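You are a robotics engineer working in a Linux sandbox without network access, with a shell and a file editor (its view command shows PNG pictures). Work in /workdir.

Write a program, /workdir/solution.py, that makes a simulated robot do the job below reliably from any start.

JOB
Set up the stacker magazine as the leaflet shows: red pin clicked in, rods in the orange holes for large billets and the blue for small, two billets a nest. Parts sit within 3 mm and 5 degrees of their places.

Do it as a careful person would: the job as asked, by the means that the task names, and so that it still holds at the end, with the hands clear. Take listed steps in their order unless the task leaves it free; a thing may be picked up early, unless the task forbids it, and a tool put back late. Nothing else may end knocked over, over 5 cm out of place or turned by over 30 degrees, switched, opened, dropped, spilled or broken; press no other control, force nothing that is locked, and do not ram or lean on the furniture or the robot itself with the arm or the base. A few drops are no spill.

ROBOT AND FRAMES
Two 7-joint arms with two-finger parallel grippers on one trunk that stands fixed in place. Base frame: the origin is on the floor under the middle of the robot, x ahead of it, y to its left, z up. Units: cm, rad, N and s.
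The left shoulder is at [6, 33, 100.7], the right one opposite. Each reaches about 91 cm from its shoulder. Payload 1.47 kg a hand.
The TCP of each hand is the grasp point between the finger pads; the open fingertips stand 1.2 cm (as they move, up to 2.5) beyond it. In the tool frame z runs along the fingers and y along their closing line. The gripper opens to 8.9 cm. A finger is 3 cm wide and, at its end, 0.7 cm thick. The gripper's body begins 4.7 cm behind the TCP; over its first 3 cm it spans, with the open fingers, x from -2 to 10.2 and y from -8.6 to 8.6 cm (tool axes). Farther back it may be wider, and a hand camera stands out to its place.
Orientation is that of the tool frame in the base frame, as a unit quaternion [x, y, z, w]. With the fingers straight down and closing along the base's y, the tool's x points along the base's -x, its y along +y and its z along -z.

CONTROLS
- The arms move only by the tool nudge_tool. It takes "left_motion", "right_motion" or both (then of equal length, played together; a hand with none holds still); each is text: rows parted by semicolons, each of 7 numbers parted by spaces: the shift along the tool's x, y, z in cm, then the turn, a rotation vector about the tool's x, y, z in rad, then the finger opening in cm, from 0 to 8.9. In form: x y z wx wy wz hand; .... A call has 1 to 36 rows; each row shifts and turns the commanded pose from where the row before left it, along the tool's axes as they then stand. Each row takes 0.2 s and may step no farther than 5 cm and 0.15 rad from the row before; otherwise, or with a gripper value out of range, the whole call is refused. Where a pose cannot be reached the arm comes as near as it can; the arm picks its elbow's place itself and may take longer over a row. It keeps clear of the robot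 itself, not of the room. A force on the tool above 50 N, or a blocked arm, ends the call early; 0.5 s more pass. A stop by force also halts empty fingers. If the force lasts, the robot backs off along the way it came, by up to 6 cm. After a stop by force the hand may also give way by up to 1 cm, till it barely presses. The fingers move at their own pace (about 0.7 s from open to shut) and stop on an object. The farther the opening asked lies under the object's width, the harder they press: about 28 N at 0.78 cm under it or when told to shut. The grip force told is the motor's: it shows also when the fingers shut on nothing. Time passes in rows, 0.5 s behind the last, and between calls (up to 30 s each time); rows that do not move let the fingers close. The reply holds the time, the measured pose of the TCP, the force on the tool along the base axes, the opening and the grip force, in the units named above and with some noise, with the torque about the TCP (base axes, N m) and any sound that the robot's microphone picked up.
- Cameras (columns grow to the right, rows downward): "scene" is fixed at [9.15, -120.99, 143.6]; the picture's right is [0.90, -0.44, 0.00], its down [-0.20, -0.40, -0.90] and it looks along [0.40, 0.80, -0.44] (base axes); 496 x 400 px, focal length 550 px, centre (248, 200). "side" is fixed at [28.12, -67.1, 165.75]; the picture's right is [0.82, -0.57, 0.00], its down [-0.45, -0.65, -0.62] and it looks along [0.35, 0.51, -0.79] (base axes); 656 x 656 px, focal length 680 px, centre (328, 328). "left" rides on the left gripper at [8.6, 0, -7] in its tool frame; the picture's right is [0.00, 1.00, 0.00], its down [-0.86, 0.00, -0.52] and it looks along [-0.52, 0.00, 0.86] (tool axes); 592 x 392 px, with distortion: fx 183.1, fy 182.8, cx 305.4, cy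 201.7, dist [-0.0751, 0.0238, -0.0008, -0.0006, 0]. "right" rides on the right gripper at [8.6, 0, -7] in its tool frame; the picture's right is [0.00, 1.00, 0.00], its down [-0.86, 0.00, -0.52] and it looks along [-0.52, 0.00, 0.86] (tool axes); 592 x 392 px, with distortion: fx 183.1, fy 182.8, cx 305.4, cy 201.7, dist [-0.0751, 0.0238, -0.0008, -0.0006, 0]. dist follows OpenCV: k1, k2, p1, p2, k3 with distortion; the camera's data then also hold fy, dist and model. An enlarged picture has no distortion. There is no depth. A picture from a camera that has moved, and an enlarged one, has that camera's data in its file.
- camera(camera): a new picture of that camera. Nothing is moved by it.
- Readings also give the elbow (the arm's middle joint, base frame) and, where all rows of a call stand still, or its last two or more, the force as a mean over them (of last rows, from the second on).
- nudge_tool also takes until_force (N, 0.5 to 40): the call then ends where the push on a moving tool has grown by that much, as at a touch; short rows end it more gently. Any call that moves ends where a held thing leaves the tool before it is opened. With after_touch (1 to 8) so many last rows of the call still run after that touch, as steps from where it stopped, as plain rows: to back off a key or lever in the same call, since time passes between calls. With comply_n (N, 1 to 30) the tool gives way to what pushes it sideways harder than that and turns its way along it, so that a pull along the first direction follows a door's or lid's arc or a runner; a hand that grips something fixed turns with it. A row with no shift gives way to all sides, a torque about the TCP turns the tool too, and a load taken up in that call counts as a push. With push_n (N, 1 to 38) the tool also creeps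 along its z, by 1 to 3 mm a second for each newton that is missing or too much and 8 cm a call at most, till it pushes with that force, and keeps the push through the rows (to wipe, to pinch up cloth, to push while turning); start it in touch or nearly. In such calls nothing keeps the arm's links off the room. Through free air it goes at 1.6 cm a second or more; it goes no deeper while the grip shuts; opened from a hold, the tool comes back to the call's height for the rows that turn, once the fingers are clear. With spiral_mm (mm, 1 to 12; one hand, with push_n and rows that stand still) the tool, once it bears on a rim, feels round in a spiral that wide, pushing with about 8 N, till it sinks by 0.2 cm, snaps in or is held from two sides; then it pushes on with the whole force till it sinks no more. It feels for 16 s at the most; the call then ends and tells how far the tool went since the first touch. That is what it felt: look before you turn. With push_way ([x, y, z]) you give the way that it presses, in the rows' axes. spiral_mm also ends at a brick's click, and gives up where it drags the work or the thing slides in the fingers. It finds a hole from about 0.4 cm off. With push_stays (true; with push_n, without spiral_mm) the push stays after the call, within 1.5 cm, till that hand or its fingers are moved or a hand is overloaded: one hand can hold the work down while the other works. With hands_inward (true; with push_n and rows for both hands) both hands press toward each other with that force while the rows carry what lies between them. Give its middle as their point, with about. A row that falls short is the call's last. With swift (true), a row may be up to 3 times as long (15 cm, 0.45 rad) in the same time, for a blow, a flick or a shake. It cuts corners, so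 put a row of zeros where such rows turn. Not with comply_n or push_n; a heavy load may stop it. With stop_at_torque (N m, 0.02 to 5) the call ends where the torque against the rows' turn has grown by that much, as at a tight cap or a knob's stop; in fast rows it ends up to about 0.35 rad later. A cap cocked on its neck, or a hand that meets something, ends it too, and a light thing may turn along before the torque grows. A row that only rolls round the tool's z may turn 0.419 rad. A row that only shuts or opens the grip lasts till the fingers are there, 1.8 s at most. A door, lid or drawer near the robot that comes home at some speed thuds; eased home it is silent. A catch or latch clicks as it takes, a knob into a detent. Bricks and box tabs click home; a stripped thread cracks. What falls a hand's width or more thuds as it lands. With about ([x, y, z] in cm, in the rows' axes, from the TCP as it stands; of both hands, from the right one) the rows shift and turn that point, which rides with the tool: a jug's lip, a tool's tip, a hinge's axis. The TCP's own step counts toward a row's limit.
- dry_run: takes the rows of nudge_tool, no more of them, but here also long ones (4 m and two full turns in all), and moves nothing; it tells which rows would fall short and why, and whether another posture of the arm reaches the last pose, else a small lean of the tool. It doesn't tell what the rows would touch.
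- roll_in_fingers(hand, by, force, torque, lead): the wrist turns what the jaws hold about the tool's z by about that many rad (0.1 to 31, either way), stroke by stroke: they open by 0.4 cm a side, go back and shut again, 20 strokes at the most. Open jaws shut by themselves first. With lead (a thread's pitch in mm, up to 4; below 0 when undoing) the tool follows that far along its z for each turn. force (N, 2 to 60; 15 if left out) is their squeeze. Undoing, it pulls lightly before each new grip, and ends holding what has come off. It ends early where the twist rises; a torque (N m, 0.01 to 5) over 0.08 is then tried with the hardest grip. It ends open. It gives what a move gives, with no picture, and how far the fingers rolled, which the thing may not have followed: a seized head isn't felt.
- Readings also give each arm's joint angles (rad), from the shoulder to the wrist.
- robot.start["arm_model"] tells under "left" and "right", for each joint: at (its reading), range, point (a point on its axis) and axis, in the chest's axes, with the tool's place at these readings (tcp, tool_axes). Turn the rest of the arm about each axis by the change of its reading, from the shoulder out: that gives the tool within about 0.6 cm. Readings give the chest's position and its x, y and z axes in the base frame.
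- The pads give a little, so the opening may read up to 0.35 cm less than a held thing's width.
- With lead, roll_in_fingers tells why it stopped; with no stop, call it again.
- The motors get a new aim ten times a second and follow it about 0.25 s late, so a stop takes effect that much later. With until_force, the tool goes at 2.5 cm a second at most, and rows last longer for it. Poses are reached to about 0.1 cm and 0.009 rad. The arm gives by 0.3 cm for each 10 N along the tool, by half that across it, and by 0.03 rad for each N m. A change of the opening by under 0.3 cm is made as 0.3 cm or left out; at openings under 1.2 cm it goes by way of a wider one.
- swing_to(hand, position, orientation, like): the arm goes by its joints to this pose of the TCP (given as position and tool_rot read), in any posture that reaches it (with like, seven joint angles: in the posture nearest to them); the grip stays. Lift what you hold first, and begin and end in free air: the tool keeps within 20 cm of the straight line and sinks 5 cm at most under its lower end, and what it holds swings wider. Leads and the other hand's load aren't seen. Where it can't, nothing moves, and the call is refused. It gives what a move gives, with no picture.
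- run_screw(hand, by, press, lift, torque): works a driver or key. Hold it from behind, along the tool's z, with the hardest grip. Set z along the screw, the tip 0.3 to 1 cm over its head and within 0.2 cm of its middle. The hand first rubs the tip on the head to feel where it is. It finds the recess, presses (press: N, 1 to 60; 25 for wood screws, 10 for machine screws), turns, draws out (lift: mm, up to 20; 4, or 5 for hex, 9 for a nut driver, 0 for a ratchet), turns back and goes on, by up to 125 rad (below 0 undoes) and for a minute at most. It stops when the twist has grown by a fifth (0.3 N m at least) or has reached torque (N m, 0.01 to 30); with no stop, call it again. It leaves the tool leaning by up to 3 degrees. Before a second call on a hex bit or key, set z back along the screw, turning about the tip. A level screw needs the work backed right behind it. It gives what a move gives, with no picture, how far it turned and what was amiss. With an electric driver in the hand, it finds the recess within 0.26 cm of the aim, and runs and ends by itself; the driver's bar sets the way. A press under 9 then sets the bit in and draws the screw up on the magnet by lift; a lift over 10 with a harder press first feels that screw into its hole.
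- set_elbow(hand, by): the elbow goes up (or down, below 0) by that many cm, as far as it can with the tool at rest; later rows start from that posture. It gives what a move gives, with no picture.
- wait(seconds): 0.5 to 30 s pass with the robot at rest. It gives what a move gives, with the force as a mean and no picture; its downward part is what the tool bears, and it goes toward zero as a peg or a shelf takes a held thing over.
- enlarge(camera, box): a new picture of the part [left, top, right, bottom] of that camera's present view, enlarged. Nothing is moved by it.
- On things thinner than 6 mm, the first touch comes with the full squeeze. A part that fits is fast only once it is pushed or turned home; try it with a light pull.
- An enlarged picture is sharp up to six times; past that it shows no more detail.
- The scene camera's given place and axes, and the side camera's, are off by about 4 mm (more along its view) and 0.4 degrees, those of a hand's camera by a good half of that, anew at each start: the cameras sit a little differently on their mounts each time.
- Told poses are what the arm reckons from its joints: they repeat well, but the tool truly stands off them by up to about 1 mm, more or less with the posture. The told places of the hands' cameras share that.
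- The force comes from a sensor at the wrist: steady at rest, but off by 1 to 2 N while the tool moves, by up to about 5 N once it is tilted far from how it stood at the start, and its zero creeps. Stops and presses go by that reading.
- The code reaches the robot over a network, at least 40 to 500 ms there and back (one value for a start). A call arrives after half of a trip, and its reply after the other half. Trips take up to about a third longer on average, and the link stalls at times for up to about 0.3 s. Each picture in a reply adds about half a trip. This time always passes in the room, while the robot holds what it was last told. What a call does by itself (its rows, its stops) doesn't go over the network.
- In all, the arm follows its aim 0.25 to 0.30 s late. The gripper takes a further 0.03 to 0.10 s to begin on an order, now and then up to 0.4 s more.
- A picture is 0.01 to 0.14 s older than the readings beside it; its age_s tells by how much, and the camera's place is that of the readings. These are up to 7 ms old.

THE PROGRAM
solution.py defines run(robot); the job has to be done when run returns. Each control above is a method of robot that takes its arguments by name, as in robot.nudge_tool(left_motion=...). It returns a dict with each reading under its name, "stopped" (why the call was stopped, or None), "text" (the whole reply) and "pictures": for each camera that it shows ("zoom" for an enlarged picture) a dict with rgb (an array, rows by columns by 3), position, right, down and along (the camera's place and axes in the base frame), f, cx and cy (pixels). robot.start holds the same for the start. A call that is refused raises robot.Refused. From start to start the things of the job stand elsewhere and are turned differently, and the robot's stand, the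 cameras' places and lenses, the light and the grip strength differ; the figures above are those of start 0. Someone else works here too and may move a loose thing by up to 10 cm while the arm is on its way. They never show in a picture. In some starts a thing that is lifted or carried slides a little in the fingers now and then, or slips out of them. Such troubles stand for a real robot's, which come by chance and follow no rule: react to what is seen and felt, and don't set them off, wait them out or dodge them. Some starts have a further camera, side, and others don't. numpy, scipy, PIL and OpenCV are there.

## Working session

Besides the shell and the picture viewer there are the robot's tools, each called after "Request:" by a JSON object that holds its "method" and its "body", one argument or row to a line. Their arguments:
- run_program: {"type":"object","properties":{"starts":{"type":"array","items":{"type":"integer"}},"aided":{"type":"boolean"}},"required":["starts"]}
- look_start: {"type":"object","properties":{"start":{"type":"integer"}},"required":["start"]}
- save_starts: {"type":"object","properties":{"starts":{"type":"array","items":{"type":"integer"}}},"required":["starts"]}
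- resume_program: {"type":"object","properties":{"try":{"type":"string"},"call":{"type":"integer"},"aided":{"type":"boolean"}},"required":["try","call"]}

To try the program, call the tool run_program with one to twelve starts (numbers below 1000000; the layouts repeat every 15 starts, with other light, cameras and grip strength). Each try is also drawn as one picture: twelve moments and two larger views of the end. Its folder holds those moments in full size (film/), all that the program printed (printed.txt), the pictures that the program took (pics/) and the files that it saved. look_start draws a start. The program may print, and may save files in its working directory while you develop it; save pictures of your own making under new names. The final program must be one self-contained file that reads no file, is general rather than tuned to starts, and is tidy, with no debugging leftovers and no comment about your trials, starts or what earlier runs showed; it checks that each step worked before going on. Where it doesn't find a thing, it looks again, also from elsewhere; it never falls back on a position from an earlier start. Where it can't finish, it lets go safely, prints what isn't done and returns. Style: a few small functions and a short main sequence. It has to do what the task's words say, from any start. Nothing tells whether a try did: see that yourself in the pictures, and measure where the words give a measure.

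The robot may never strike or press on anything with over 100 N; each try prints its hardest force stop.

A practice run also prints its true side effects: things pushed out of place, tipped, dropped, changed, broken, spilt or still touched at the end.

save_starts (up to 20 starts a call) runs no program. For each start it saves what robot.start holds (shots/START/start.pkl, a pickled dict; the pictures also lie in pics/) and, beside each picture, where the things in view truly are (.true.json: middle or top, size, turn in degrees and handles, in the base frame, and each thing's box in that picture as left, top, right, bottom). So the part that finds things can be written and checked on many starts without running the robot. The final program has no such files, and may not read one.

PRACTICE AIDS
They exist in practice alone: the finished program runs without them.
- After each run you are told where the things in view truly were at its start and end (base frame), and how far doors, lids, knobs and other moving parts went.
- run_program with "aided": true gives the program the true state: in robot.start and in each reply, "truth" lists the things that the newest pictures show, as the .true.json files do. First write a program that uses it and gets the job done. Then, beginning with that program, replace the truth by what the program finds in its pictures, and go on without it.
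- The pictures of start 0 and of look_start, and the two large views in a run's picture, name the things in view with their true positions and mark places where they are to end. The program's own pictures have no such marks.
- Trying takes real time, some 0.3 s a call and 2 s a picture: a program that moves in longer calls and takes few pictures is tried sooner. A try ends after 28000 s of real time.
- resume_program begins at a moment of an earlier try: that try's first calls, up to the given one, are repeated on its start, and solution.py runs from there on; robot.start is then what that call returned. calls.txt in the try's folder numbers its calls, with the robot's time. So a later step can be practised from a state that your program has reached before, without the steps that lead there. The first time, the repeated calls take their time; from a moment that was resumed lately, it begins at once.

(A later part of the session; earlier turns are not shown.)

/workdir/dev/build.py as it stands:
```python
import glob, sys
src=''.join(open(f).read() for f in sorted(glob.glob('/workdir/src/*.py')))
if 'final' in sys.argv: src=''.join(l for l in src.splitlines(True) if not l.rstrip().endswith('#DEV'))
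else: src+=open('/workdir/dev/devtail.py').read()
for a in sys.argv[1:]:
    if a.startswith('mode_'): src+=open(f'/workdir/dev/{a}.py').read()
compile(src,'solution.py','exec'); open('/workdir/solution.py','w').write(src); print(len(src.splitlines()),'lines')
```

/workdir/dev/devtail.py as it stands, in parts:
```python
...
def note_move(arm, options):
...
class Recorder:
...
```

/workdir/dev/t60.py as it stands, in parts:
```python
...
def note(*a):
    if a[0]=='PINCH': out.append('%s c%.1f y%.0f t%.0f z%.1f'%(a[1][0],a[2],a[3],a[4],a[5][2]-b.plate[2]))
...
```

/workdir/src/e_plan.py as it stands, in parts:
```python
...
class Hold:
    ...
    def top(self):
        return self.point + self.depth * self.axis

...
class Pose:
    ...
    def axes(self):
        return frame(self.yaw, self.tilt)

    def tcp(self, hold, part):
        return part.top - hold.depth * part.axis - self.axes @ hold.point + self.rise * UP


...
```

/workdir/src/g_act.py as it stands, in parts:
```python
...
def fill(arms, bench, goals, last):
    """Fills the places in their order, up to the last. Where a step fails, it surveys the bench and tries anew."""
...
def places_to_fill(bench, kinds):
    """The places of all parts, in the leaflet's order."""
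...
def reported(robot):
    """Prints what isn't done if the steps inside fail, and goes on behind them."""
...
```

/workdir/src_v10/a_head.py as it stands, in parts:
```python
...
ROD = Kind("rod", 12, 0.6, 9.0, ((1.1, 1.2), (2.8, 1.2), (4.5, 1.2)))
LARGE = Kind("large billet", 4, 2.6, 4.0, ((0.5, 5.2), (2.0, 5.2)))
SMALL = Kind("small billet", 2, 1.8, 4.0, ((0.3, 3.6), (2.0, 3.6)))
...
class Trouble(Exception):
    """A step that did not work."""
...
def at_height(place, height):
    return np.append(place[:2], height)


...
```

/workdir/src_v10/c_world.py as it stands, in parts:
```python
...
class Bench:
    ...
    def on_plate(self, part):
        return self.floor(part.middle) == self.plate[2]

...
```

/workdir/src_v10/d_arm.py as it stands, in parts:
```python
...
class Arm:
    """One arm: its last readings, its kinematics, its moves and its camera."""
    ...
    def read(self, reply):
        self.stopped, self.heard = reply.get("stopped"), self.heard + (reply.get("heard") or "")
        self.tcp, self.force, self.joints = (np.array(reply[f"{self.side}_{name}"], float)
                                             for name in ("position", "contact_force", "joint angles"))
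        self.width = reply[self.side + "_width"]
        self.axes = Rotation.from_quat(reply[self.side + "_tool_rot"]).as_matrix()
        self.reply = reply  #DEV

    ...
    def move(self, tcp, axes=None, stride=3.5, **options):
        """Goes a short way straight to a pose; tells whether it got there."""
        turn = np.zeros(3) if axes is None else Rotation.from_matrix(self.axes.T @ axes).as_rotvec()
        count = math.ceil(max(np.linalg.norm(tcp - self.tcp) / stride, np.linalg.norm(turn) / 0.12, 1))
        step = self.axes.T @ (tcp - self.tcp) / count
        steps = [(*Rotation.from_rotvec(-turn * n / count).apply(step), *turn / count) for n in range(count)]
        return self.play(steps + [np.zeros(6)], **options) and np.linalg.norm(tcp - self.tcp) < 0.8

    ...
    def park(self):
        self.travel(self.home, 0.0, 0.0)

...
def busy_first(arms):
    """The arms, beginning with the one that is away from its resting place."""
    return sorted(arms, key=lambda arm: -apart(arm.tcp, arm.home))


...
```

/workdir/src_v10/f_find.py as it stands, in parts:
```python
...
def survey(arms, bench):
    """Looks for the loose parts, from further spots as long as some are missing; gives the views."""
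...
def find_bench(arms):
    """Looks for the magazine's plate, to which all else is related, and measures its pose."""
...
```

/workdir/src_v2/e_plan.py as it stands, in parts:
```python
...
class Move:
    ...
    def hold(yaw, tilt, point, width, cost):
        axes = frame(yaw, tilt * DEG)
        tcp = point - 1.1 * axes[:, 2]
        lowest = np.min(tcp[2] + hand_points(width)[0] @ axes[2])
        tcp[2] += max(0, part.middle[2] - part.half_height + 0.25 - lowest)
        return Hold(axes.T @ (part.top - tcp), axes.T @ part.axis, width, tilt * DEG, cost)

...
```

View /workdir/tmp/s.png

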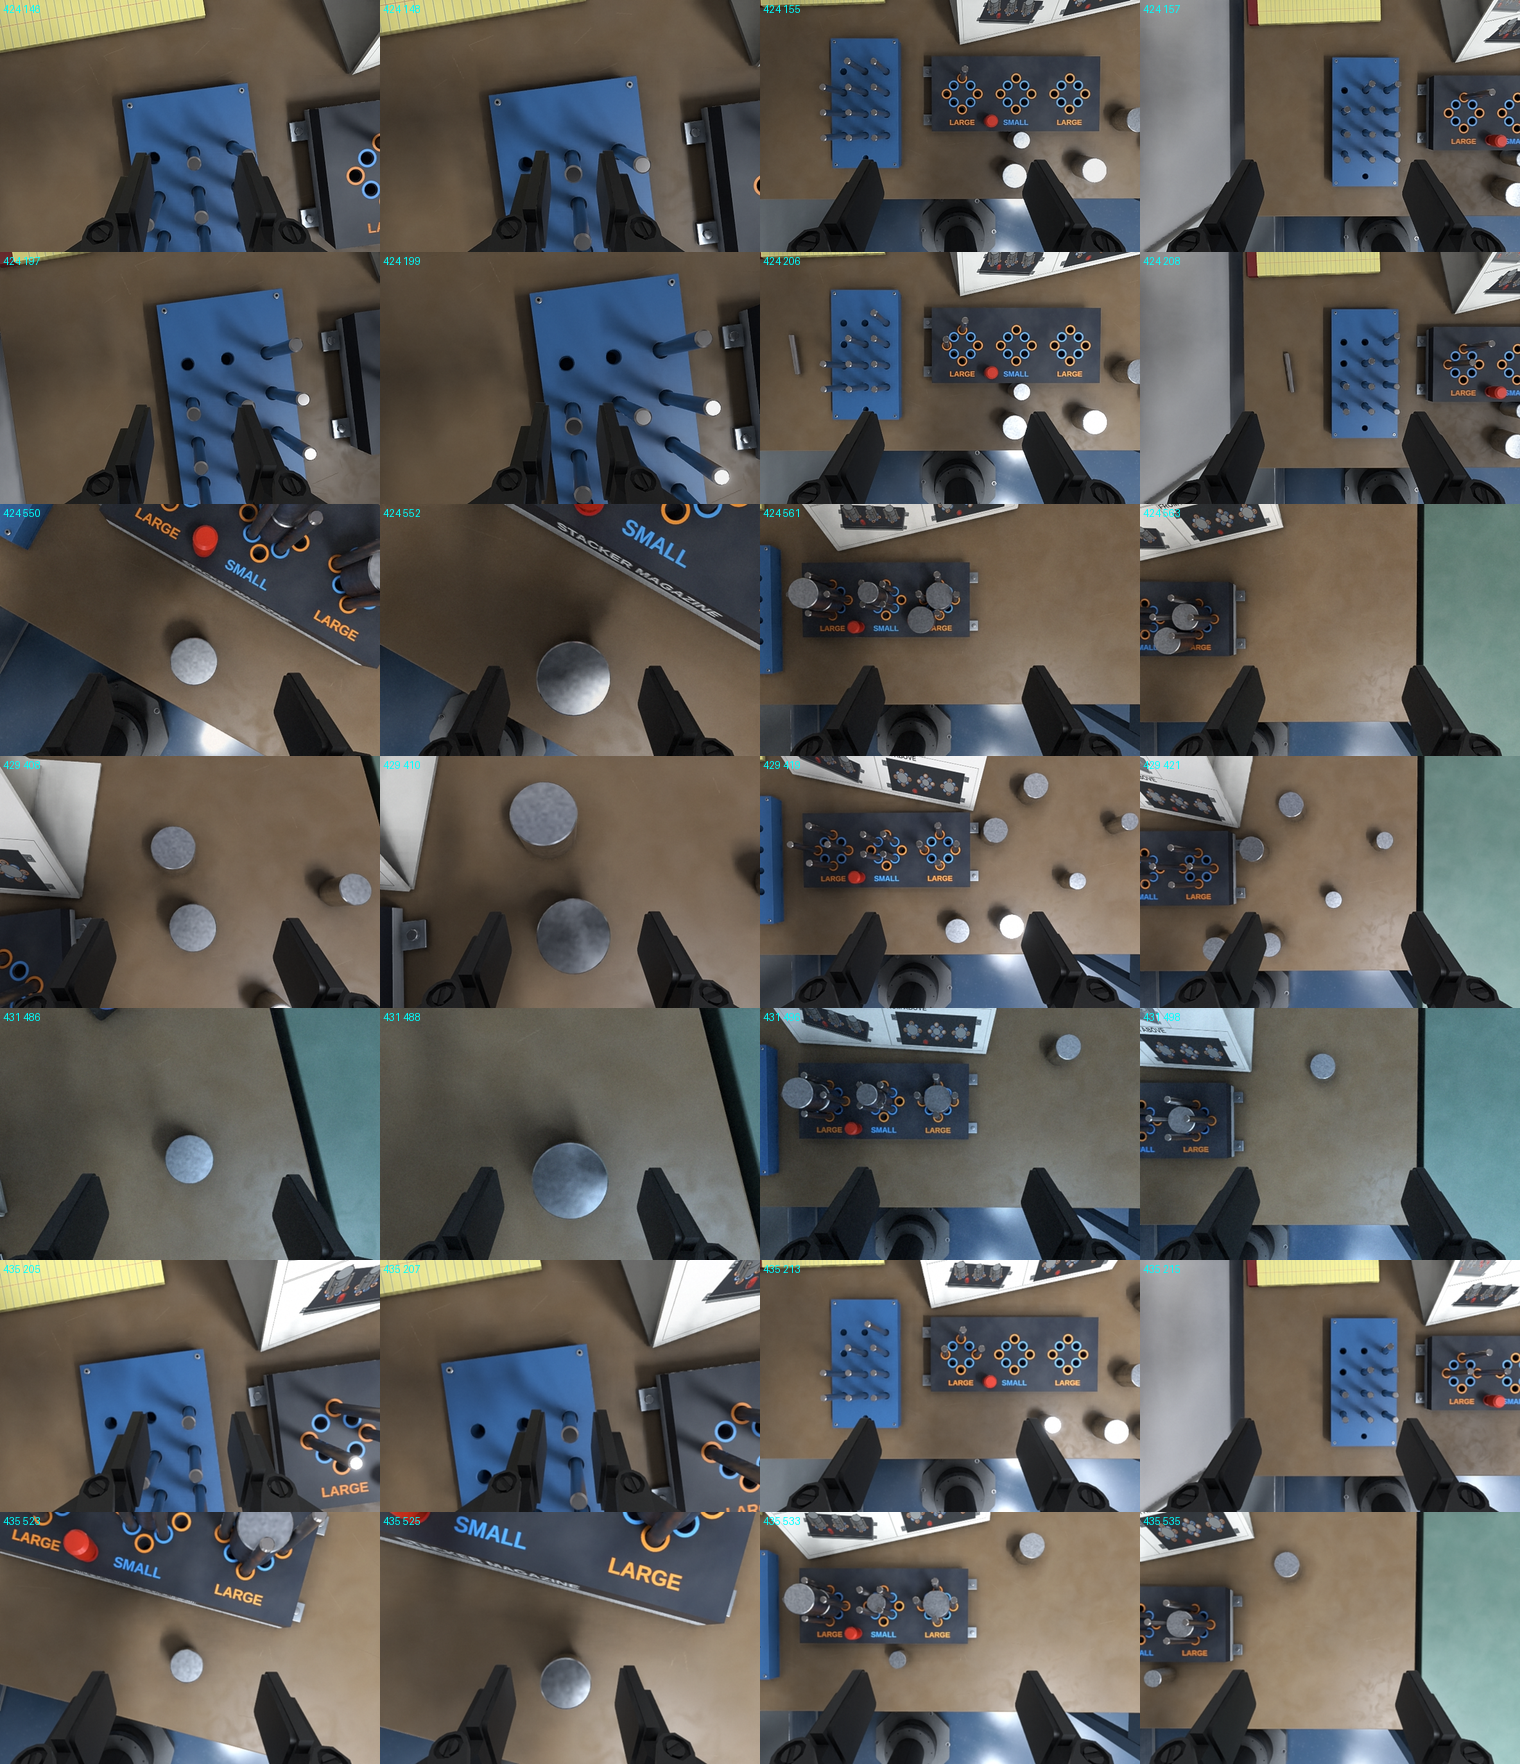

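```bash
cd /workdir && cat > dev/mode_rods.py <<'EOF'

# ---- experiment: let many rods fall, stop after the rods
_put = put
_D = dict(rng=None, seen=[])
def _release(arm, hold, to, share, kind):
    n = max(2, math.ceil(np.linalg.norm(to - arm.tcp) / 4)); step = arm.axes.T @ (to - arm.tcp) / n; k = min(int(share * n), n - 1)
    rows = "; ".join(" ".join(f"{v:.5f}" for v in (*step, 0, 0, 0, arm.opening if i < k else hold.width + 0.5)) for i in range(n))
    a = arm.tcp; arm.opening = hold.width + 0.5
    arm.read(arm.robot.nudge_tool(**{arm.side + "_motion": rows})); note_move(arm, {})
    note('DROP', kind.name, 'at', a + (to - a) * (k + .5) / n)
    raise Trouble('dropped on purpose')
def put(bench, move, hold):
    if _D['rng'] is None: _D['rng'] = np.random.default_rng(int(abs(move.arm.mount[0]) * 1e6))
    key = tuple(move.place.top.round())
    if bench.on_plate(move.place) and not move.place.lying and not move.part.lying and key not in _D['seen']:
        _D['seen'].append(key)
        if _D['rng'].random() < {ROD: 0.5}.get(move.part.kind, 0):
            _release(move.arm, hold, at_height(move.putting.tcp(hold, move.place), move.arm.tcp[2]), _D['rng'].random(), move.part.kind)
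    _put(bench, move, hold)
def run(robot):
    robot = Recorder(robot)
    arms = [Arm(robot, "left"), Arm(robot, "right")]
    with reported(robot):
        bench = find_bench(arms)
        views = survey(arms, bench)
        _pickle.dump(dict(plate=bench.plate, rack=bench.rack, leaflet=bench.leaflet), open('bench.pkl', 'wb'))
        goals = list(places_to_fill(bench, [LARGE, SMALL, LARGE]))
        fill(arms, bench, goals, goals[12])
    for arm in busy_first(arms):
        with reported(robot):
            arm.park()
EOF
python dev/build.py mode_rods
```

```text
1562 lines
```

Request:
{"method": "run_program", "body": {
  "starts": [412,419,423,424,427,435],
  "aided": true
}}

```text
start 412: the program ran to its end; ended at 1517 s after 845 calls; force stops 0; side effects: none; picture: runs/046_start412/film.png
truly, at the start (base frame, cm): guide rod middle [63.1, 48.6, 78.9], turned -90.0 degrees; guide rod middle [63.1, 44.0, 78.9], turned -90.0 degrees; guide rod middle [63.1, 39.4, 78.9], turned -90.0 degrees; guide rod middle [67.7, 48.6, 78.9], turned -90.0 degrees; guide rod middle [67.7, 44.0, 78.9], turned -90.0 degrees; guide rod middle [67.7, 39.4, 78.9], turned -90.0 degrees; guide rod middle [72.3, 48.6, 78.9], turned -90.0 degrees; guide rod middle [72.3, 44.0, 78.9], turned -90.0 degrees; guide rod middle [72.3, 39.4, 78.9], turned -90.0 degrees; guide rod middle [76.9, 48.6, 78.9], turned -90.0 degrees; guide rod middle [76.9, 44.0, 78.9], turned -90.0 degrees; guide rod middle [76.9, 39.4, 78.9], turned -90.0 degrees; large billet middle [79.2, -39.2, 76.0], turned 87.0 degrees; small billet middle [63.2, -22.8, 76.0], turned 29.0 degrees; large billet middle [68.0, -14.0, 76.0], turned -47.0 degrees; large billet middle [54.9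, 12.4, 76.0], turned -15.0 degrees
truly, at the end (base frame, cm): guide rod middle [70.2, 13.2, 79.7], turned -82.0 degrees; guide rod middle [72.0, 3.3, 79.7], turned -105.0 degrees; guide rod middle [68.7, 0.0, 79.7], turned 12.0 degrees; guide rod middle [68.7, 23.0, 79.7], turned -99.0 degrees; guide rod middle [75.3, -0.1, 79.7], turned -105.0 degrees; guide rod middle [75.3, 22.9, 79.7], turned 29.0 degrees; guide rod middle [72.0, 26.3, 79.7], turned 133.0 degrees; guide rod middle [73.8, 9.7, 79.7], turned -83.0 degrees; guide rod middle [70.2, 9.7, 79.7], turned -101.0 degrees; guide rod middle [72.0, -3.4, 79.7], turned 5.0 degrees; guide rod middle [72.0, 19.7, 79.7], turned -101.0 degrees; guide rod middle [73.8, 13.2, 79.7], turned -113.0 degrees; large billet middle [79.2, -39.2, 76.0], turned 87.0 degrees; small billet middle [63.2, -22.8, 76.0], turned 29.0 degrees; large billet middle [68.0, -14.0, 76.0], turned -47.0 degrees; large billet middle [54.9, 12.4, 76.0], turned -15.0 degrees
Looking again: a pin was lost in lifting
Looking again: dropped on purpose
Looking again: a rod was lost in lifting
Looking again: a rod does not sit in its place
Looking again: dropped on purpose
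Looking again: a rod did not get to its place
Looking again: dropped on purpose

start 419: the program ran to its end; ended at 1834 s after 866 calls; force stops 0; side effects: none; picture: runs/046_start419/film.png
truly, at the start (base frame, cm): guide rod middle [63.1, 33.6, 78.9], turned -90.0 degrees; guide rod middle [63.1, 29.0, 78.9], turned -90.0 degrees; guide rod middle [63.1, 24.4, 78.9], turned -90.0 degrees; guide rod middle [67.7, 33.6, 78.9], turned -90.0 degrees; guide rod middle [67.7, 29.0, 78.9], turned -90.0 degrees; guide rod middle [67.7, 24.4, 78.9], turned -90.0 degrees; guide rod middle [72.3, 33.6, 78.9], turned -90.0 degrees; guide rod middle [72.3, 29.0, 78.9], turned -90.0 degrees; guide rod middle [72.3, 24.4, 78.9], turned -90.0 degrees; guide rod middle [76.9, 33.6, 78.9], turned -90.0 degrees; guide rod middle [76.9, 29.0, 78.9], turned -90.0 degrees; guide rod middle [76.9, 24.4, 78.9], turned -90.0 degrees; large billet middle [61.4, -28.6, 76.0], turned 88.0 degrees; small billet middle [53.0, -35.5, 76.0], turned 5.0 degrees; large billet middle [67.5, -38.2, 76.0], turned -89.0 degrees; large billet middle [71.3, -47.5, 76.0], turned 111.0 degrees
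truly, at the end (base frame, cm): guide rod middle [73.8, -5.3, 79.7], turned -144.0 degrees; guide rod middle [75.3, -15.1, 79.7], turned -120.0 degrees; guide rod middle [72.0, -18.4, 79.7], turned -118.0 degrees; guide rod middle [68.7, 8.0, 79.7], turned 177.0 degrees; guide rod middle [70.2, -1.7, 79.7], turned -82.0 degrees; guide rod middle [72.0, -11.7, 79.7], turned -120.0 degrees; guide rod middle [68.7, -15.0, 79.7], turned 168.0 degrees; guide rod middle [73.8, -1.7, 79.7], turned -124.0 degrees; guide rod middle [70.2, -5.3, 79.7], turned -82.0 degrees; guide rod middle [75.3, 8.0, 79.7], turned -105.0 degrees; guide rod middle [72.0, 11.3, 79.7], turned -97.0 degrees; guide rod middle [72.0, 4.7, 79.7], turned -104.0 degrees; large billet middle [61.4, -28.6, 76.0], turned 88.0 degrees; small billet middle [53.0, -35.5, 76.0], turned 5.0 degrees; large billet middle [67.5, -38.2, 76.0], turned -89.0 degrees; large billet middle [71.3, -47.5, 76.0], turned 111.0 degrees
Looking again: dropped on purpose
Looking again: dropped on purpose
Looking again: a rod was lost in lifting
Looking again: dropped on purpose
Looking again: dropped on purpose
Looking again: the fingers missed a rod
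Looking again: the fingers missed a rod
Looking again: a rod does not sit in its place
Looking again: no rod is in reach
Looking again: the fingers missed a rod
Looking again: the fingers missed a rod
Looking again: the fingers missed a rod

start 423: the program ran to its end; ended at 1794 s after 924 calls; force stops 0; side effects: none; picture: runs/046_start423/film.png
truly, at the start (base frame, cm): guide rod middle [63.1, 28.6, 78.9], turned -90.0 degrees; guide rod middle [63.1, 24.0, 78.9], turned -90.0 degrees; guide rod middle [63.1, 19.4, 78.9], turned -90.0 degrees; guide rod middle [67.7, 28.6, 78.9], turned -90.0 degrees; guide rod middle [67.7, 24.0, 78.9], turned -90.0 degrees; guide rod middle [67.7, 19.4, 78.9], turned -90.0 degrees; guide rod middle [72.3, 28.6, 78.9], turned -90.0 degrees; guide rod middle [72.3, 24.0, 78.9], turned -90.0 degrees; guide rod middle [72.3, 19.4, 78.9], turned -90.0 degrees; guide rod middle [76.9, 28.6, 78.9], turned -90.0 degrees; guide rod middle [76.9, 24.0, 78.9], turned -90.0 degrees; guide rod middle [76.9, 19.4, 78.9], turned -90.0 degrees; large billet middle [54.8, -42.2, 76.0], turned -126.0 degrees; small billet middle [83.9, -43.2, 76.0], turned -121.0 degrees; large billet middle [55.9, -25.5, 76.0], turned 178.0 degrees; large billet middle [68.6, -56.2, 76.0], turned 156.0 degrees
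truly, at the end (base frame, cm): guide rod middle [73.8, -10.3, 79.7], turned -89.0 degrees; guide rod middle [75.3, -20.1, 79.7], turned -108.0 degrees; guide rod middle [72.0, -16.7, 79.7], turned 35.0 degrees; guide rod middle [73.8, -6.7, 79.7], turned -112.0 degrees; guide rod middle [70.2, -10.3, 79.7], turned 21.0 degrees; guide rod middle [68.7, -20.0, 79.7], turned -164.0 degrees; guide rod middle [72.0, 6.3, 79.7], turned -102.0 degrees; guide rod middle [70.2, -6.7, 79.7], turned -77.0 degrees; guide rod middle [72.0, -23.4, 79.7], turned -95.0 degrees; guide rod middle [75.3, 3.0, 79.7], turned -104.0 degrees; guide rod middle [68.7, 3.0, 79.7], turned 109.0 degrees; guide rod middle [72.0, -0.3, 79.7], turned -137.0 degrees; large billet middle [54.8, -42.2, 76.0], turned -126.0 degrees; small billet middle [83.9, -43.2, 76.0], turned -121.0 degrees; large billet middle [55.9, -25.5, 76.0], turned 178.0 degrees; large billet middle [68.6, -56.2, 76.0], turned 156.0 degrees
Looking again: dropped on purpose
Looking again: a rod was lost in lifting
Looking again: dropped on purpose
Looking again: a rod does not sit in its place
Looking again: dropped on purpose
Looking again: dropped on purpose
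Looking again: a rod was lost in lifting
Looking again: dropped on purpose
Looking again: dropped on purpose
Looking again: no rod was found
Looking again: no rod was found
Looking again: no rod was found
Looking again: no rod was found
Looking again: a rod did not get to its place

start 424: the program ran to its end; ended at 1976 s after 974 calls; force stops 0; side effects: none; picture: runs/046_start424/film.png
truly, at the start (base frame, cm): guide rod middle [63.1, 28.6, 78.9], turned -90.0 degrees; guide rod middle [63.1, 24.0, 78.9], turned -90.0 degrees; guide rod middle [63.1, 19.4, 78.9], turned -90.0 degrees; guide rod middle [67.7, 28.6, 78.9], turned -90.0 degrees; guide rod middle [67.7, 24.0, 78.9], turned -90.0 degrees; guide rod middle [67.7, 19.4, 78.9], turned -90.0 degrees; guide rod middle [72.3, 28.6, 78.9], turned -90.0 degrees; guide rod middle [72.3, 24.0, 78.9], turned -90.0 degrees; guide rod middle [72.3, 19.4, 78.9], turned -90.0 degrees; guide rod middle [76.9, 28.6, 78.9], turned -90.0 degrees; guide rod middle [76.9, 24.0, 78.9], turned -90.0 degrees; guide rod middle [76.9, 19.4, 78.9], turned -90.0 degrees; large billet middle [66.4, -34.3, 76.0], turned 16.0 degrees; small billet middle [78.3, -42.3, 76.0], turned -99.0 degrees; large billet middle [55.7, -25.0, 76.0], turned -178.0 degrees; large billet middle [60.0, -42.1, 76.0], turned 174.0 degrees
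truly, at the end (base frame, cm): guide rod middle [73.8, -10.3, 79.7], turned -89.0 degrees; guide rod middle [75.3, -20.1, 79.7], turned -120.0 degrees; guide rod middle [72.0, -16.7, 79.7], turned -113.0 degrees; guide rod middle [73.8, -6.8, 79.7], turned -113.0 degrees; guide rod middle [63.2, 28.6, 78.9], turned -45.0 degrees; guide rod middle [70.8, -3.9, 77.8], turned 127.0 degrees; guide rod middle [72.0, 6.3, 79.7], turned -30.0 degrees; guide rod middle [77.0, 28.5, 78.9], turned -72.0 degrees; guide rod middle [67.0, -4.8, 77.8], turned 146.0 degrees; guide rod middle [75.3, 3.0, 79.7], turned -100.0 degrees; guide rod middle [72.0, -0.3, 79.7], turned -112.0 degrees; guide rod middle [68.7, 3.0, 79.7], turned -105.0 degrees; large billet middle [66.4, -34.3, 76.0], turned 16.0 degrees; small billet middle [78.3, -42.3, 76.0], turned -99.0 degrees; large billet middle [55.7, -25.0, 76.0], turned -178.0 degrees; large billet middle [60.0, -42.1, 76.0], turned 174.0 degrees
Looking again: dropped on purpose
Looking again: a rod was lost in lifting
Looking again: a rod does not sit in its place
Looking again: a rod was lost in lifting
Looking again: a rod does not sit in its place
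Looking again: a rod was lost in lifting
Looking again: dropped on purpose
Looking again: dropped on purpose
Looking again: a rod has been moved
Looking again: a rod was lost in lifting
Looking again: the fingers missed a rod
Looking again: the fingers missed a rod
Looking again: a rod has been moved
Looking again: the fingers missed a rod
Looking again: a rod has been moved
Looking again: the fingers missed a rod
Looking again: the fingers missed a rod
Not done: still to go in: 4 x rod, 4 x large billet, 2 x small billet

start 427: the program ran to its end; ended at 1042 s after 564 calls; force stops 0; side effects: mg rod1 is still touched; picture: runs/046_start427/film.png
truly, at the start (base frame, cm): guide rod middle [63.1, 48.6, 78.9], turned -90.0 degrees; guide rod middle [63.1, 44.0, 78.9], turned -90.0 degrees; guide rod middle [63.1, 39.4, 78.9], turned -90.0 degrees; guide rod middle [67.7, 48.6, 78.9], turned -90.0 degrees; guide rod middle [67.7, 44.0, 78.9], turned -90.0 degrees; guide rod middle [67.7, 39.4, 78.9], turned -90.0 degrees; guide rod middle [72.3, 48.6, 78.9], turned -90.0 degrees; guide rod middle [72.3, 44.0, 78.9], turned -90.0 degrees; guide rod middle [72.3, 39.4, 78.9], turned -90.0 degrees; guide rod middle [76.9, 48.6, 78.9], turned -90.0 degrees; guide rod middle [76.9, 44.0, 78.9], turned -90.0 degrees; guide rod middle [76.9, 39.4, 78.9], turned -90.0 degrees; large billet middle [79.2, -39.2, 76.0], turned 87.0 degrees; small billet middle [63.2, -22.8, 76.0], turned 29.0 degrees; large billet middle [68.0, -14.0, 76.0], turned -47.0 degrees; large billet middle [54.9, 12.4, 76.0], turned -15.0 degrees
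truly, at the end (base frame, cm): guide rod middle [70.2, 13.2, 79.7], turned -83.0 degrees; guide rod middle [32.5, 33.0, 105.1], turned 41.0 degrees; guide rod middle [63.1, 39.4, 78.9], turned -90.0 degrees; guide rod middle [73.8, 9.7, 79.7], turned 177.0 degrees; guide rod middle [65.7, 34.8, 74.6], turned 73.0 degrees; guide rod middle [67.4, 39.8, 78.9], turned -87.0 degrees; guide rod middle [72.0, 19.7, 79.7], turned -98.0 degrees; guide rod middle [68.7, 23.0, 79.7], turned -41.0 degrees; guide rod middle [70.2, 9.7, 79.7], turned -98.0 degrees; guide rod middle [75.3, 23.0, 79.7], turned -67.0 degrees; guide rod middle [72.0, 26.3, 79.7], turned -83.0 degrees; guide rod middle [73.8, 13.3, 79.7], turned -113.0 degrees; large billet middle [79.2, -39.2, 76.0], turned 87.0 degrees; small billet middle [63.2, -22.8, 76.0], turned 29.0 degrees; large billet middle [68.0, -14.0, 76.0], turned -47.0 degrees; large billet middle [57.7, 11.4, 76.0], turned -16.0 degrees
Looking again: dropped on purpose
Looking again: dropped on purpose
Looking again: dropped on purpose
Looking again: dropped on purpose
Looking again: dropped on purpose
Not done: row 1 steps farther than a row can; nothing moved

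start 435: the program ran to its end; ended at 1871 s after 873 calls; force stops 0; side effects: none; picture: runs/046_start435/film.png
truly, at the start (base frame, cm): guide rod middle [63.1, 28.6, 78.9], turned -90.0 degrees; guide rod middle [63.1, 24.0, 78.9], turned -90.0 degrees; guide rod middle [63.1, 19.4, 78.9], turned -90.0 degrees; guide rod middle [67.7, 28.6, 78.9], turned -90.0 degrees; guide rod middle [67.7, 24.0, 78.9], turned -90.0 degrees; guide rod middle [67.7, 19.4, 78.9], turned -90.0 degrees; guide rod middle [72.3, 28.6, 78.9], turned -90.0 degrees; guide rod middle [72.3, 24.0, 78.9], turned -90.0 degrees; guide rod middle [72.3, 19.4, 78.9], turned -90.0 degrees; guide rod middle [76.9, 28.6, 78.9], turned -90.0 degrees; guide rod middle [76.9, 24.0, 78.9], turned -90.0 degrees; guide rod middle [76.9, 19.4, 78.9], turned -90.0 degrees; large billet middle [67.5, -35.6, 76.0], turned -75.0 degrees; small billet middle [64.2, -55.1, 76.0], turned -129.0 degrees; large billet middle [84.5, -39.7, 76.0], turned -73.0 degrees; large billet middle [54.8, -40.1, 76.0], turned 82.0 degrees
truly, at the end (base frame, cm): guide rod middle [72.0, -16.7, 79.7], turned 11.0 degrees; guide rod middle [70.2, -10.3, 79.7], turned -90.0 degrees; guide rod middle [75.3, -20.0, 79.7], turned -120.0 degrees; guide rod middle [73.8, -10.3, 79.7], turned -57.0 degrees; guide rod middle [68.6, 15.7, 74.6], turned 84.0 degrees; guide rod middle [72.0, -23.3, 79.7], turned -10.0 degrees; guide rod middle [72.0, -0.4, 79.7], turned -48.0 degrees; guide rod middle [73.8, -6.7, 79.7], turned -11.0 degrees; guide rod middle [70.2, -6.7, 79.7], turned -11.0 degrees; guide rod middle [75.3, 3.0, 79.7], turned -98.0 degrees; guide rod middle [72.0, 6.3, 79.7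], turned -101.0 degrees; guide rod middle [68.7, 3.0, 79.7], turned -52.0 degrees; large billet middle [67.5, -35.6, 76.0], turned -75.0 degrees; small billet middle [64.2, -55.1, 76.0], turned -129.0 degrees; large billet middle [84.5, -39.7, 76.0], turned -73.0 degrees; large billet middle [54.8, -40.1, 76.0], turned 82.0 degrees
Looking again: dropped on purpose
Looking again: dropped on purpose
Looking again: dropped on purpose
Looking again: dropped on purpose
Looking again: dropped on purpose
Looking again: a rod was lost in lifting
Looking again: dropped on purpose
Looking again: dropped on purpose
Looking again: no rod is in reach
Looking again: no rod is in reach
Looking again: no rod is in reach
Looking again: no rod is in reach
Looking again: no rod is in reach
Not done: still to go in: 1 x rod, 4 x large billet, 2 x small billet
```

```bash
cd /workdir && cp tmp/solution_v10_final.py solution.py; tail -12 runs/046_start427/log.txt | cut -c1-200 | grep -v "^stock"; grep -n "NOT DONE" -B6 runs/046_start427/log.txt | cut -c1-220; for s in 412 419 423 424 427 435; do echo == $s; grep -n "^MOVE.* rod.*t-\?[0-9]* w.*t[67]5 \|put: short\|eased\|^TROUBLE" runs/046_start$s/log.txt | awk '/MOVE/{if(l)print l; l=$1" "$2" "; for(i=1;i<=NF;i++) if($i~/^t-?[0-9]+$/) l=l" "$i; on=1; n=0; next} on&&/put:/{gsub(/\]/,""); if(split($1,a,":") && (n==0 || a[1]-last<16)) {l=l" p"$NF; n++; last=a[1]} else on=0} on&&/eased/{gsub(/\]/,""); l=l" e"$NF; split($1,a,":"); last=a[1]} on&&/TROUBLE/{split($1,a,":"); if(n==0||a[1]-last<12) l=l" "$0; on=0} END{print l}'; done
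```

```text
      #553 t1028 l [74.91  0.13 85.37] y-23 t83 w1.20/0.3 F [-0. -0. -1.]  E20 HELD [-1.46  0.05  2.5 ] tilt 1 the left forearm leant on something, up to 52 N hardest press of base, trunk or arm so fa
      #554 t1029 l [74.93  0.11 85.42] y-23 t83 w1.20/0.3 F [-0.  0. -1.]  E20 HELD [-1.51  0.01  2.56] tilt 1 the left forearm leant on something, up to 57 N hardest press of base, trunk or arm so fa
      #555 t1030 l [75.08  0.06 85.46] y-23 t83 w1.20/0.3 F [-0.  0. -1.]  E20 HELD [-1.46 -0.02  2.49] tilt 1 the left forearm leant on something, up to 57 N hardest press of base, trunk or arm so fa
      #556 t1031 l [75.04  0.07 85.48] y-23 t83 w1.20/0.3 F [-0.  0. -1.]  E20 HELD [-1.48 -0.03  2.53] tilt 1 the left forearm leant on something, up to 11 N hardest press of base, trunk or arm so fa
      #557 t1032 l [75.15  0.01 85.56] y-23 t83 w1.20/0.3 F [-0.  0. -0.]  E20 HELD [-1.47  0.01  2.53] tilt 1 the left forearm leant on something, up to 16 N hardest press of base, trunk or arm so fa
      #558 t1034 l [75.16 -0.02 85.65] y-23 t83 w1.20/0.3 F [-0.  0. -1.]  E20 HELD [-1.47 -0.02  2.5 ] tilt 2 the left forearm leant on something, up to 18 N hardest press of base, trunk or arm so fa
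NOT DONE row 1 steps farther than a row can; nothing moved
      #560 t1035 l [75.11  0.09 93.99] y-23 t83 w1.20/0.3 F [-0.  0. -1.]  E21 HELD [-1.49  0.02  2.48] tilt 1 the left forearm leant on something, up to 18 N hardest press of base, trunk or arm so fa
      #561 t1037 l [64.82  8.34 97.38] y-21 t62 w1.20/0.3 F [-0.  0. -0.] {'swing': 0.03} E28 HELD [-1.47  0.    2.54] tilt 20 hardest press of base, trunk or arm so far: 59 N
      #562 t1038 l [ 54.51  16.53 100.82] y-13 t41 w1.20/0.3 F [-0.  0. -0.] {'swing': 0.05} E33 HELD [-1.47  0.04  2.47] tilt 40 hardest press of base, trunk or arm so far: 59 N
      #563 t1040 l [ 44.22  24.8  104.26] y-4 t21 w1.20/0.3 F [-0.  0. -0.] {'swing': 0.01} E35 HELD [-1.46  0.04  2.61] tilt 59 hardest press of base, trunk or arm so far: 59 N
      #564 t1042 l [ 34.01  32.98 107.7 ] y0 t0 w1.20/0.3 F [-0.  0. -0.] {'swing': 0.0} E33 HELD [-1.51 -0.01  2.6 ] tilt 80 hardest press of base, trunk or arm so far: 59 N
718-      #553 t1028 l [74.91  0.13 85.37] y-23 t83 w1.20/0.3 F [-0. -0. -1.]  E20 HELD [-1.46  0.05  2.5 ] tilt 1 the left forearm leant on something, up to 52 N hardest press of base, trunk or arm so far: 59 N
719-      #554 t1029 l [74.93  0.11 85.42] y-23 t83 w1.20/0.3 F [-0.  0. -1.]  E20 HELD [-1.51  0.01  2.56] tilt 1 the left forearm leant on something, up to 57 N hardest press of base, trunk or arm so far: 59 N
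720-      #555 t1030 l [75.08  0.06 85.46] y-23 t83 w1.20/0.3 F [-0.  0. -1.]  E20 HELD [-1.46 -0.02  2.49] tilt 1 the left forearm leant on something, up to 57 N hardest press of base, trunk or arm so far: 59 N stopped 
721-      #556 t1031 l [75.04  0.07 85.48] y-23 t83 w1.20/0.3 F [-0.  0. -1.]  E20 HELD [-1.48 -0.03  2.53] tilt 1 the left forearm leant on something, up to 11 N hardest press of base, trunk or arm so far: 59 N
722-      #557 t1032 l [75.15  0.01 85.56] y-23 t83 w1.20/0.3 F [-0.  0. -0.]  E20 HELD [-1.47  0.01  2.53] tilt 1 the left forearm leant on something, up to 16 N hardest press of base, trunk or arm so far: 59 N
723-      #558 t1034 l [75.16 -0.02 85.65] y-23 t83 w1.20/0.3 F [-0.  0. -1.]  E20 HELD [-1.47 -0.02  2.5 ] tilt 2 the left forearm leant on something, up to 18 N hardest press of base, trunk or arm so far: 59 N
724:NOT DONE row 1 steps farther than a row can; nothing moved
== 412
223:MOVE left  t-15 t75 p-0.02
304:MOVE left  t-15 t75 p2.07 e2.04 p2.04 e1.97 p1.89 e1.78 p1.74 e1.53 p-0.4 372:TROUBLE a rod does not sit in its place
420:MOVE left  t-15 t75 p-0.23
882:MOVE left  t-15 t75 p-0.14
908:MOVE left  t-15 t75 p0.04
1056:MOVE left  t-15 t75 p1.58 e-0.28
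== 419
301:MOVE right  t-15 t75 310:TROUBLE a rod was lost in lifting
360:MOVE right  t-15 t75 p-0.25
465:MOVE right  t-15 t75 p0.42 e0.4
560:MOVE right  t-15 t75 568:TROUBLE the fingers missed a rod
617:MOVE right  t-15 t75 625:TROUBLE the fingers missed a rod
674:MOVE right  t-15 t75 p-0.37 696:TROUBLE a rod does not sit in its place
761:MOVE right  t-15 t75 p-0.27
1127:MOVE left  t-15 t75 p-0.45
== 423
339:MOVE left  t-15 t75 p-0.11 361:TROUBLE a rod does not sit in its place
409:MOVE right  t-15 t75 p0.15
435:MOVE right  t-15 t75 p0.07
641:MOVE right  t-15 t75 p0.07
812:MOVE right  t-15 t75 p0.01
1197:MOVE right  t-15 t75 p-0.09
== 424
249:MOVE left  t-25 t65 p-0.28 271:TROUBLE a rod does not sit in its place
319:MOVE left  t-15 t75 328:TROUBLE a rod was lost in lifting
375:MOVE left  t-15 t75 p-0.31 397:TROUBLE a rod does not sit in its place
445:MOVE left  t-15 t75 454:TROUBLE a rod was lost in lifting
501:MOVE left  t-15 t75 p0.16
938:MOVE right  t-15 t75 946:TROUBLE a rod was lost in lifting
== 427
300:MOVE left  t-15 t75 p1.64 e-0.2
438:MOVE left  t-15 t75 p1.64 e-0.24
666:MOVE left  t-15 t75 p0.83
== 435
258:MOVE right  t-15 t75 p0.09
364:MOVE right  t-15 t75 p0.1
469:MOVE right  t-15 t75 p0.22
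638:MOVE right  t-15 t75 646:TROUBLE a rod was lost in lifting
694:MOVE right  t-15 t75 p-0.42
837:MOVE right  t-25 t65 p-0.1
944:MOVE right  t-15 t75 p1.86 e0.16 987:TROUBLE no rod is in reach
```

```bash
cd /workdir && sed -n 666,700p runs/046_start427/log.txt | cut -c1-260; grep -l "leant\|hardest press" runs/*/log.txt; ls runs/046_start427/film
```

```text
MOVE left rod [54.41  4.22 74.68] y-135 t-15 w 1.2 -> [75.44 -0.07 84.28] y-22 t75 rise 0.0 cost 7.85  real 1792
      #505 t962 l [56.18  6.   81.1 ] y-135 t-15 w2.72/2.7 F [-0.  0.  1.] {'until_force': 8} E22
      #506 t964 l [56.16  5.95 77.14] y-135 t-15 w2.72/2.7 F [-0.  0.  0.] {'until_force': 6} E22
      #507 t966 l [56.23  5.98 76.79] y-135 t-15 w2.72/2.7 F [-0.  0.  1.] {'until_force': 3} E21 stopped in row 6 (left hand): the force on the tool changed by as much as was asked
   touch_down stopped in row 6 (left hand): the force on the tool changed by as much as was asked; the commanded pose now lies on the row's line, as far along as the tool got [ 0.07  0.03 -0.35] -0.0
      #508 t967 l [56.24  6.   76.8 ] y-135 t-15 w2.72/2.7 F [-0.  0.  1.]  E21
      #509 t968 l [56.24  5.99 76.81] y-135 t-15 w1.16/0.3 F [0. 0. 1.]  E21 HELD [-1.4  -0.01  2.66] tilt 90
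      #510 t970 l [56.23  5.91 94.83] y-135 t-15 w1.16/0.3 F [-0.  0. -0.]  E25 HELD [-1.46  0.02  2.69] tilt 90
      #511 t972 l [60.51  4.55 94.83] y-112 t-1 w1.16/0.3 F [-0.  0.  0.] {'swing': 0.02} E27 HELD [-1.51 -0.02  2.73] tilt 77
      #512 t973 l [64.77  3.28 94.81] y-77 t25 w1.16/0.3 F [-0.  0. -0.] {'swing': 0.03} E27 HELD [-1.42 -0.04  2.72] tilt 57
      #513 t975 l [73.51  0.79 94.83] y-23 t75 w1.16/0.3 F [-0.  0. -0.] {'swing': 0.01} E22 HELD [-1.48  0.02  2.74] tilt 0
      #514 t976 l [73.48  0.77 94.82] y-22 t75 w1.16/0.3 F [-0.  0. -0.]  E22 HELD [-1.48  0.03  2.67] tilt 0
      #515 shot left
   aim: held off (tool) [0. 0. 0.] drift [0. 0. 0.]
      #516 t978 l [73.48  0.77 94.82] y-22 t75 w1.16/0.3 F [-0.  0. -0.]  E22 HELD [-1.48  0.03  2.67] tilt 0
      #517 t982 l [73.49  0.7  84.52] y-22 t75 w1.16/0.3 F [-0.  0. -0.] {'until_force': 8} E20 HELD [-1.45  0.02  2.76] tilt 0
      #518 t984 l [73.67  0.64 82.57] y-22 t76 w1.20/0.3 F [-3.  1. -1.] {'until_force': 8} E20 HELD [-1.49  0.05  2.55] tilt 5 the left forearm leant on something, up to 42 N hardest press of base, trunk or arm so far: 41 N
   put: short by [ 0.2  -0.1   0.83]
      #519 t986 l [73.68  0.63 82.61] y-22 t76 w1.20/0.3 F [-3.  2. -1.]  E20 HELD [-1.44  0.04  2.52] tilt 5 the left forearm leant on something, up to 41 N hardest press of base, trunk or arm so far: 41 N
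      #520 t987 l [73.68  0.64 82.75] y-22 t76 w1.20/0.3 F [-3.  2. -1.]  E20 HELD [-1.49  0.05  2.52] tilt 5 the left forearm leant on something, up to 41 N hardest press of base, trunk or arm so far: 41 N
      #521 t988 l [73.68  0.63 82.87] y-22 t77 w1.20/0.3 F [-3.  2. -1.]  E20 HELD [-1.53  0.04  2.52] tilt 5 the left forearm leant on something, up to 45 N hardest press of base, trunk or arm so far: 45 N
      #522 t989 l [73.67  0.64 82.94] y-22 t77 w1.20/0.3 F [-2.  2. -1.]  E20 HELD [-1.5   0.05  2.52] tilt 4 the left forearm leant on something, up to 48 N hardest press of base, trunk or arm so far: 48 N
      #523 t991 l [73.66  0.62 83.05] y-22 t77 w1.20/0.3 F [-2.  2. -1.]  E20 HELD [-1.52  0.02  2.52] tilt 4 the left forearm leant on something, up to 54 N hardest press of base, trunk or arm so far: 54 N
      #524 t992 l [73.66  0.64 83.16] y-23 t77 w1.20/0.3 F [-1.  1.  0.]  E20 HELD [-1.54  0.04  2.52] tilt 4 the left forearm leant on something, up to 57 N hardest press of base, trunk or arm so far: 57 N stopped in row 3 (left hand): the arm was blocked (fo
      #525 t994 l [73.67  0.64 83.15] y-23 t77 w1.20/0.3 F [-2.  2.  0.]  E20 HELD [-1.53  0.05  2.51] tilt 4 the left forearm leant on something, up to 10 N hardest press of base, trunk or arm so far: 57 N
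      #526 t995 l [73.67  0.64 83.25] y-22 t77 w1.20/0.3 F [-2.  1. -1.]  E20 HELD [-1.44  0.05  2.48] tilt 4 the left forearm leant on something, up to 13 N hardest press of base, trunk or arm so far: 57 N
      #527 t996 l [73.67  0.64 83.26] y-22 t77 w1.20/0.3 F [-3.  2. -0.]  E20 HELD [-1.46  0.05  2.48] tilt 4 the left forearm leant on something, up to 18 N hardest press of base, trunk or arm so far: 57 N
      #528 t997 l [73.64  0.63 83.4 ] y-23 t78 w1.20/0.3 F [-2.  2. -1.]  E20 HELD [-1.5   0.02  2.51] tilt 4 the left forearm leant on something, up to 24 N hardest press of base, trunk or arm so far: 57 N
      #529 t999 l [73.65  0.63 83.41] y-22 t78 w1.20/0.3 F [-3.  2. -1.]  E20 HELD [-1.51  0.03  2.5 ] tilt 4 the left forearm leant on something, up to 28 N hardest press of base, trunk or arm so far: 57 N
      #530 t1000 l [73.73  0.6  83.7 ] y-23 t78 w1.20/0.3 F [-0.  0. -1.]  E20 HELD [-1.53 -0.01  2.49] tilt 3 the left forearm leant on something, up to 45 N hardest press of base, trunk or arm so far: 57 N
      #531 t1001 l [73.79  0.61 83.75] y-23 t79 w1.20/0.3 F [-0.  0. -1.]  E20 HELD [-1.48 -0.02  2.51] tilt 3 the left forearm leant on something, up to 48 N hardest press of base, trunk or arm so far: 57 N
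      #532 t1002 l [73.84  0.54 83.85] y-23 t79 w1.20/0.3 F [-0.  0. -0.]  E20 HELD [-1.48 -0.01  2.56] tilt 3 the left forearm leant on something, up to 52 N hardest press of base, trunk or arm so far: 57 N
      #533 t1004 l [73.86  0.52 83.94] y-23 t79 w1.20/0.3 F [-0.  0. -0.]  E20 HELD [-1.48 -0.02  2.53] tilt 3 the left forearm leant on something, up to 56 N hardest press of base, trunk or arm so far: 57 N
      #534 t1005 l [73.97  0.5  83.96] y-23 t79 w1.20/0.3 F [-0.  0. -1.]  E20 HELD [-1.51 -0.04  2.51] tilt 3 the left forearm leant on something, up to 57 N hardest press of base, trunk or arm so far: 57 N stopped in row 3 (left hand): the arm was blocked (f
      #535 t1006 l [74.06  0.48 84.06] y-23 t79 w1.20/0.3 F [-0.  0. -0.]  E20 HELD [-1.41  0.03  2.53] tilt 2 the left forearm leant on something, up to 14 N hardest press of base, trunk or arm so far: 57 N
runs/007_start30/log.txt
runs/009_start30/log.txt
runs/010_start30/log.txt
runs/011_start30/log.txt
runs/012_start30/log.txt
runs/014_start38/log.txt
runs/015_start38/log.txt
runs/046_start427/log.txt
00_0s.png
01_37s.png
02_62s.png
03_122s.png
04_157s.png
05_230s.png
06_288s.png
07_414s.png
08_512s.png
09_731s.png
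10_919s.png
11_1042s.png
```

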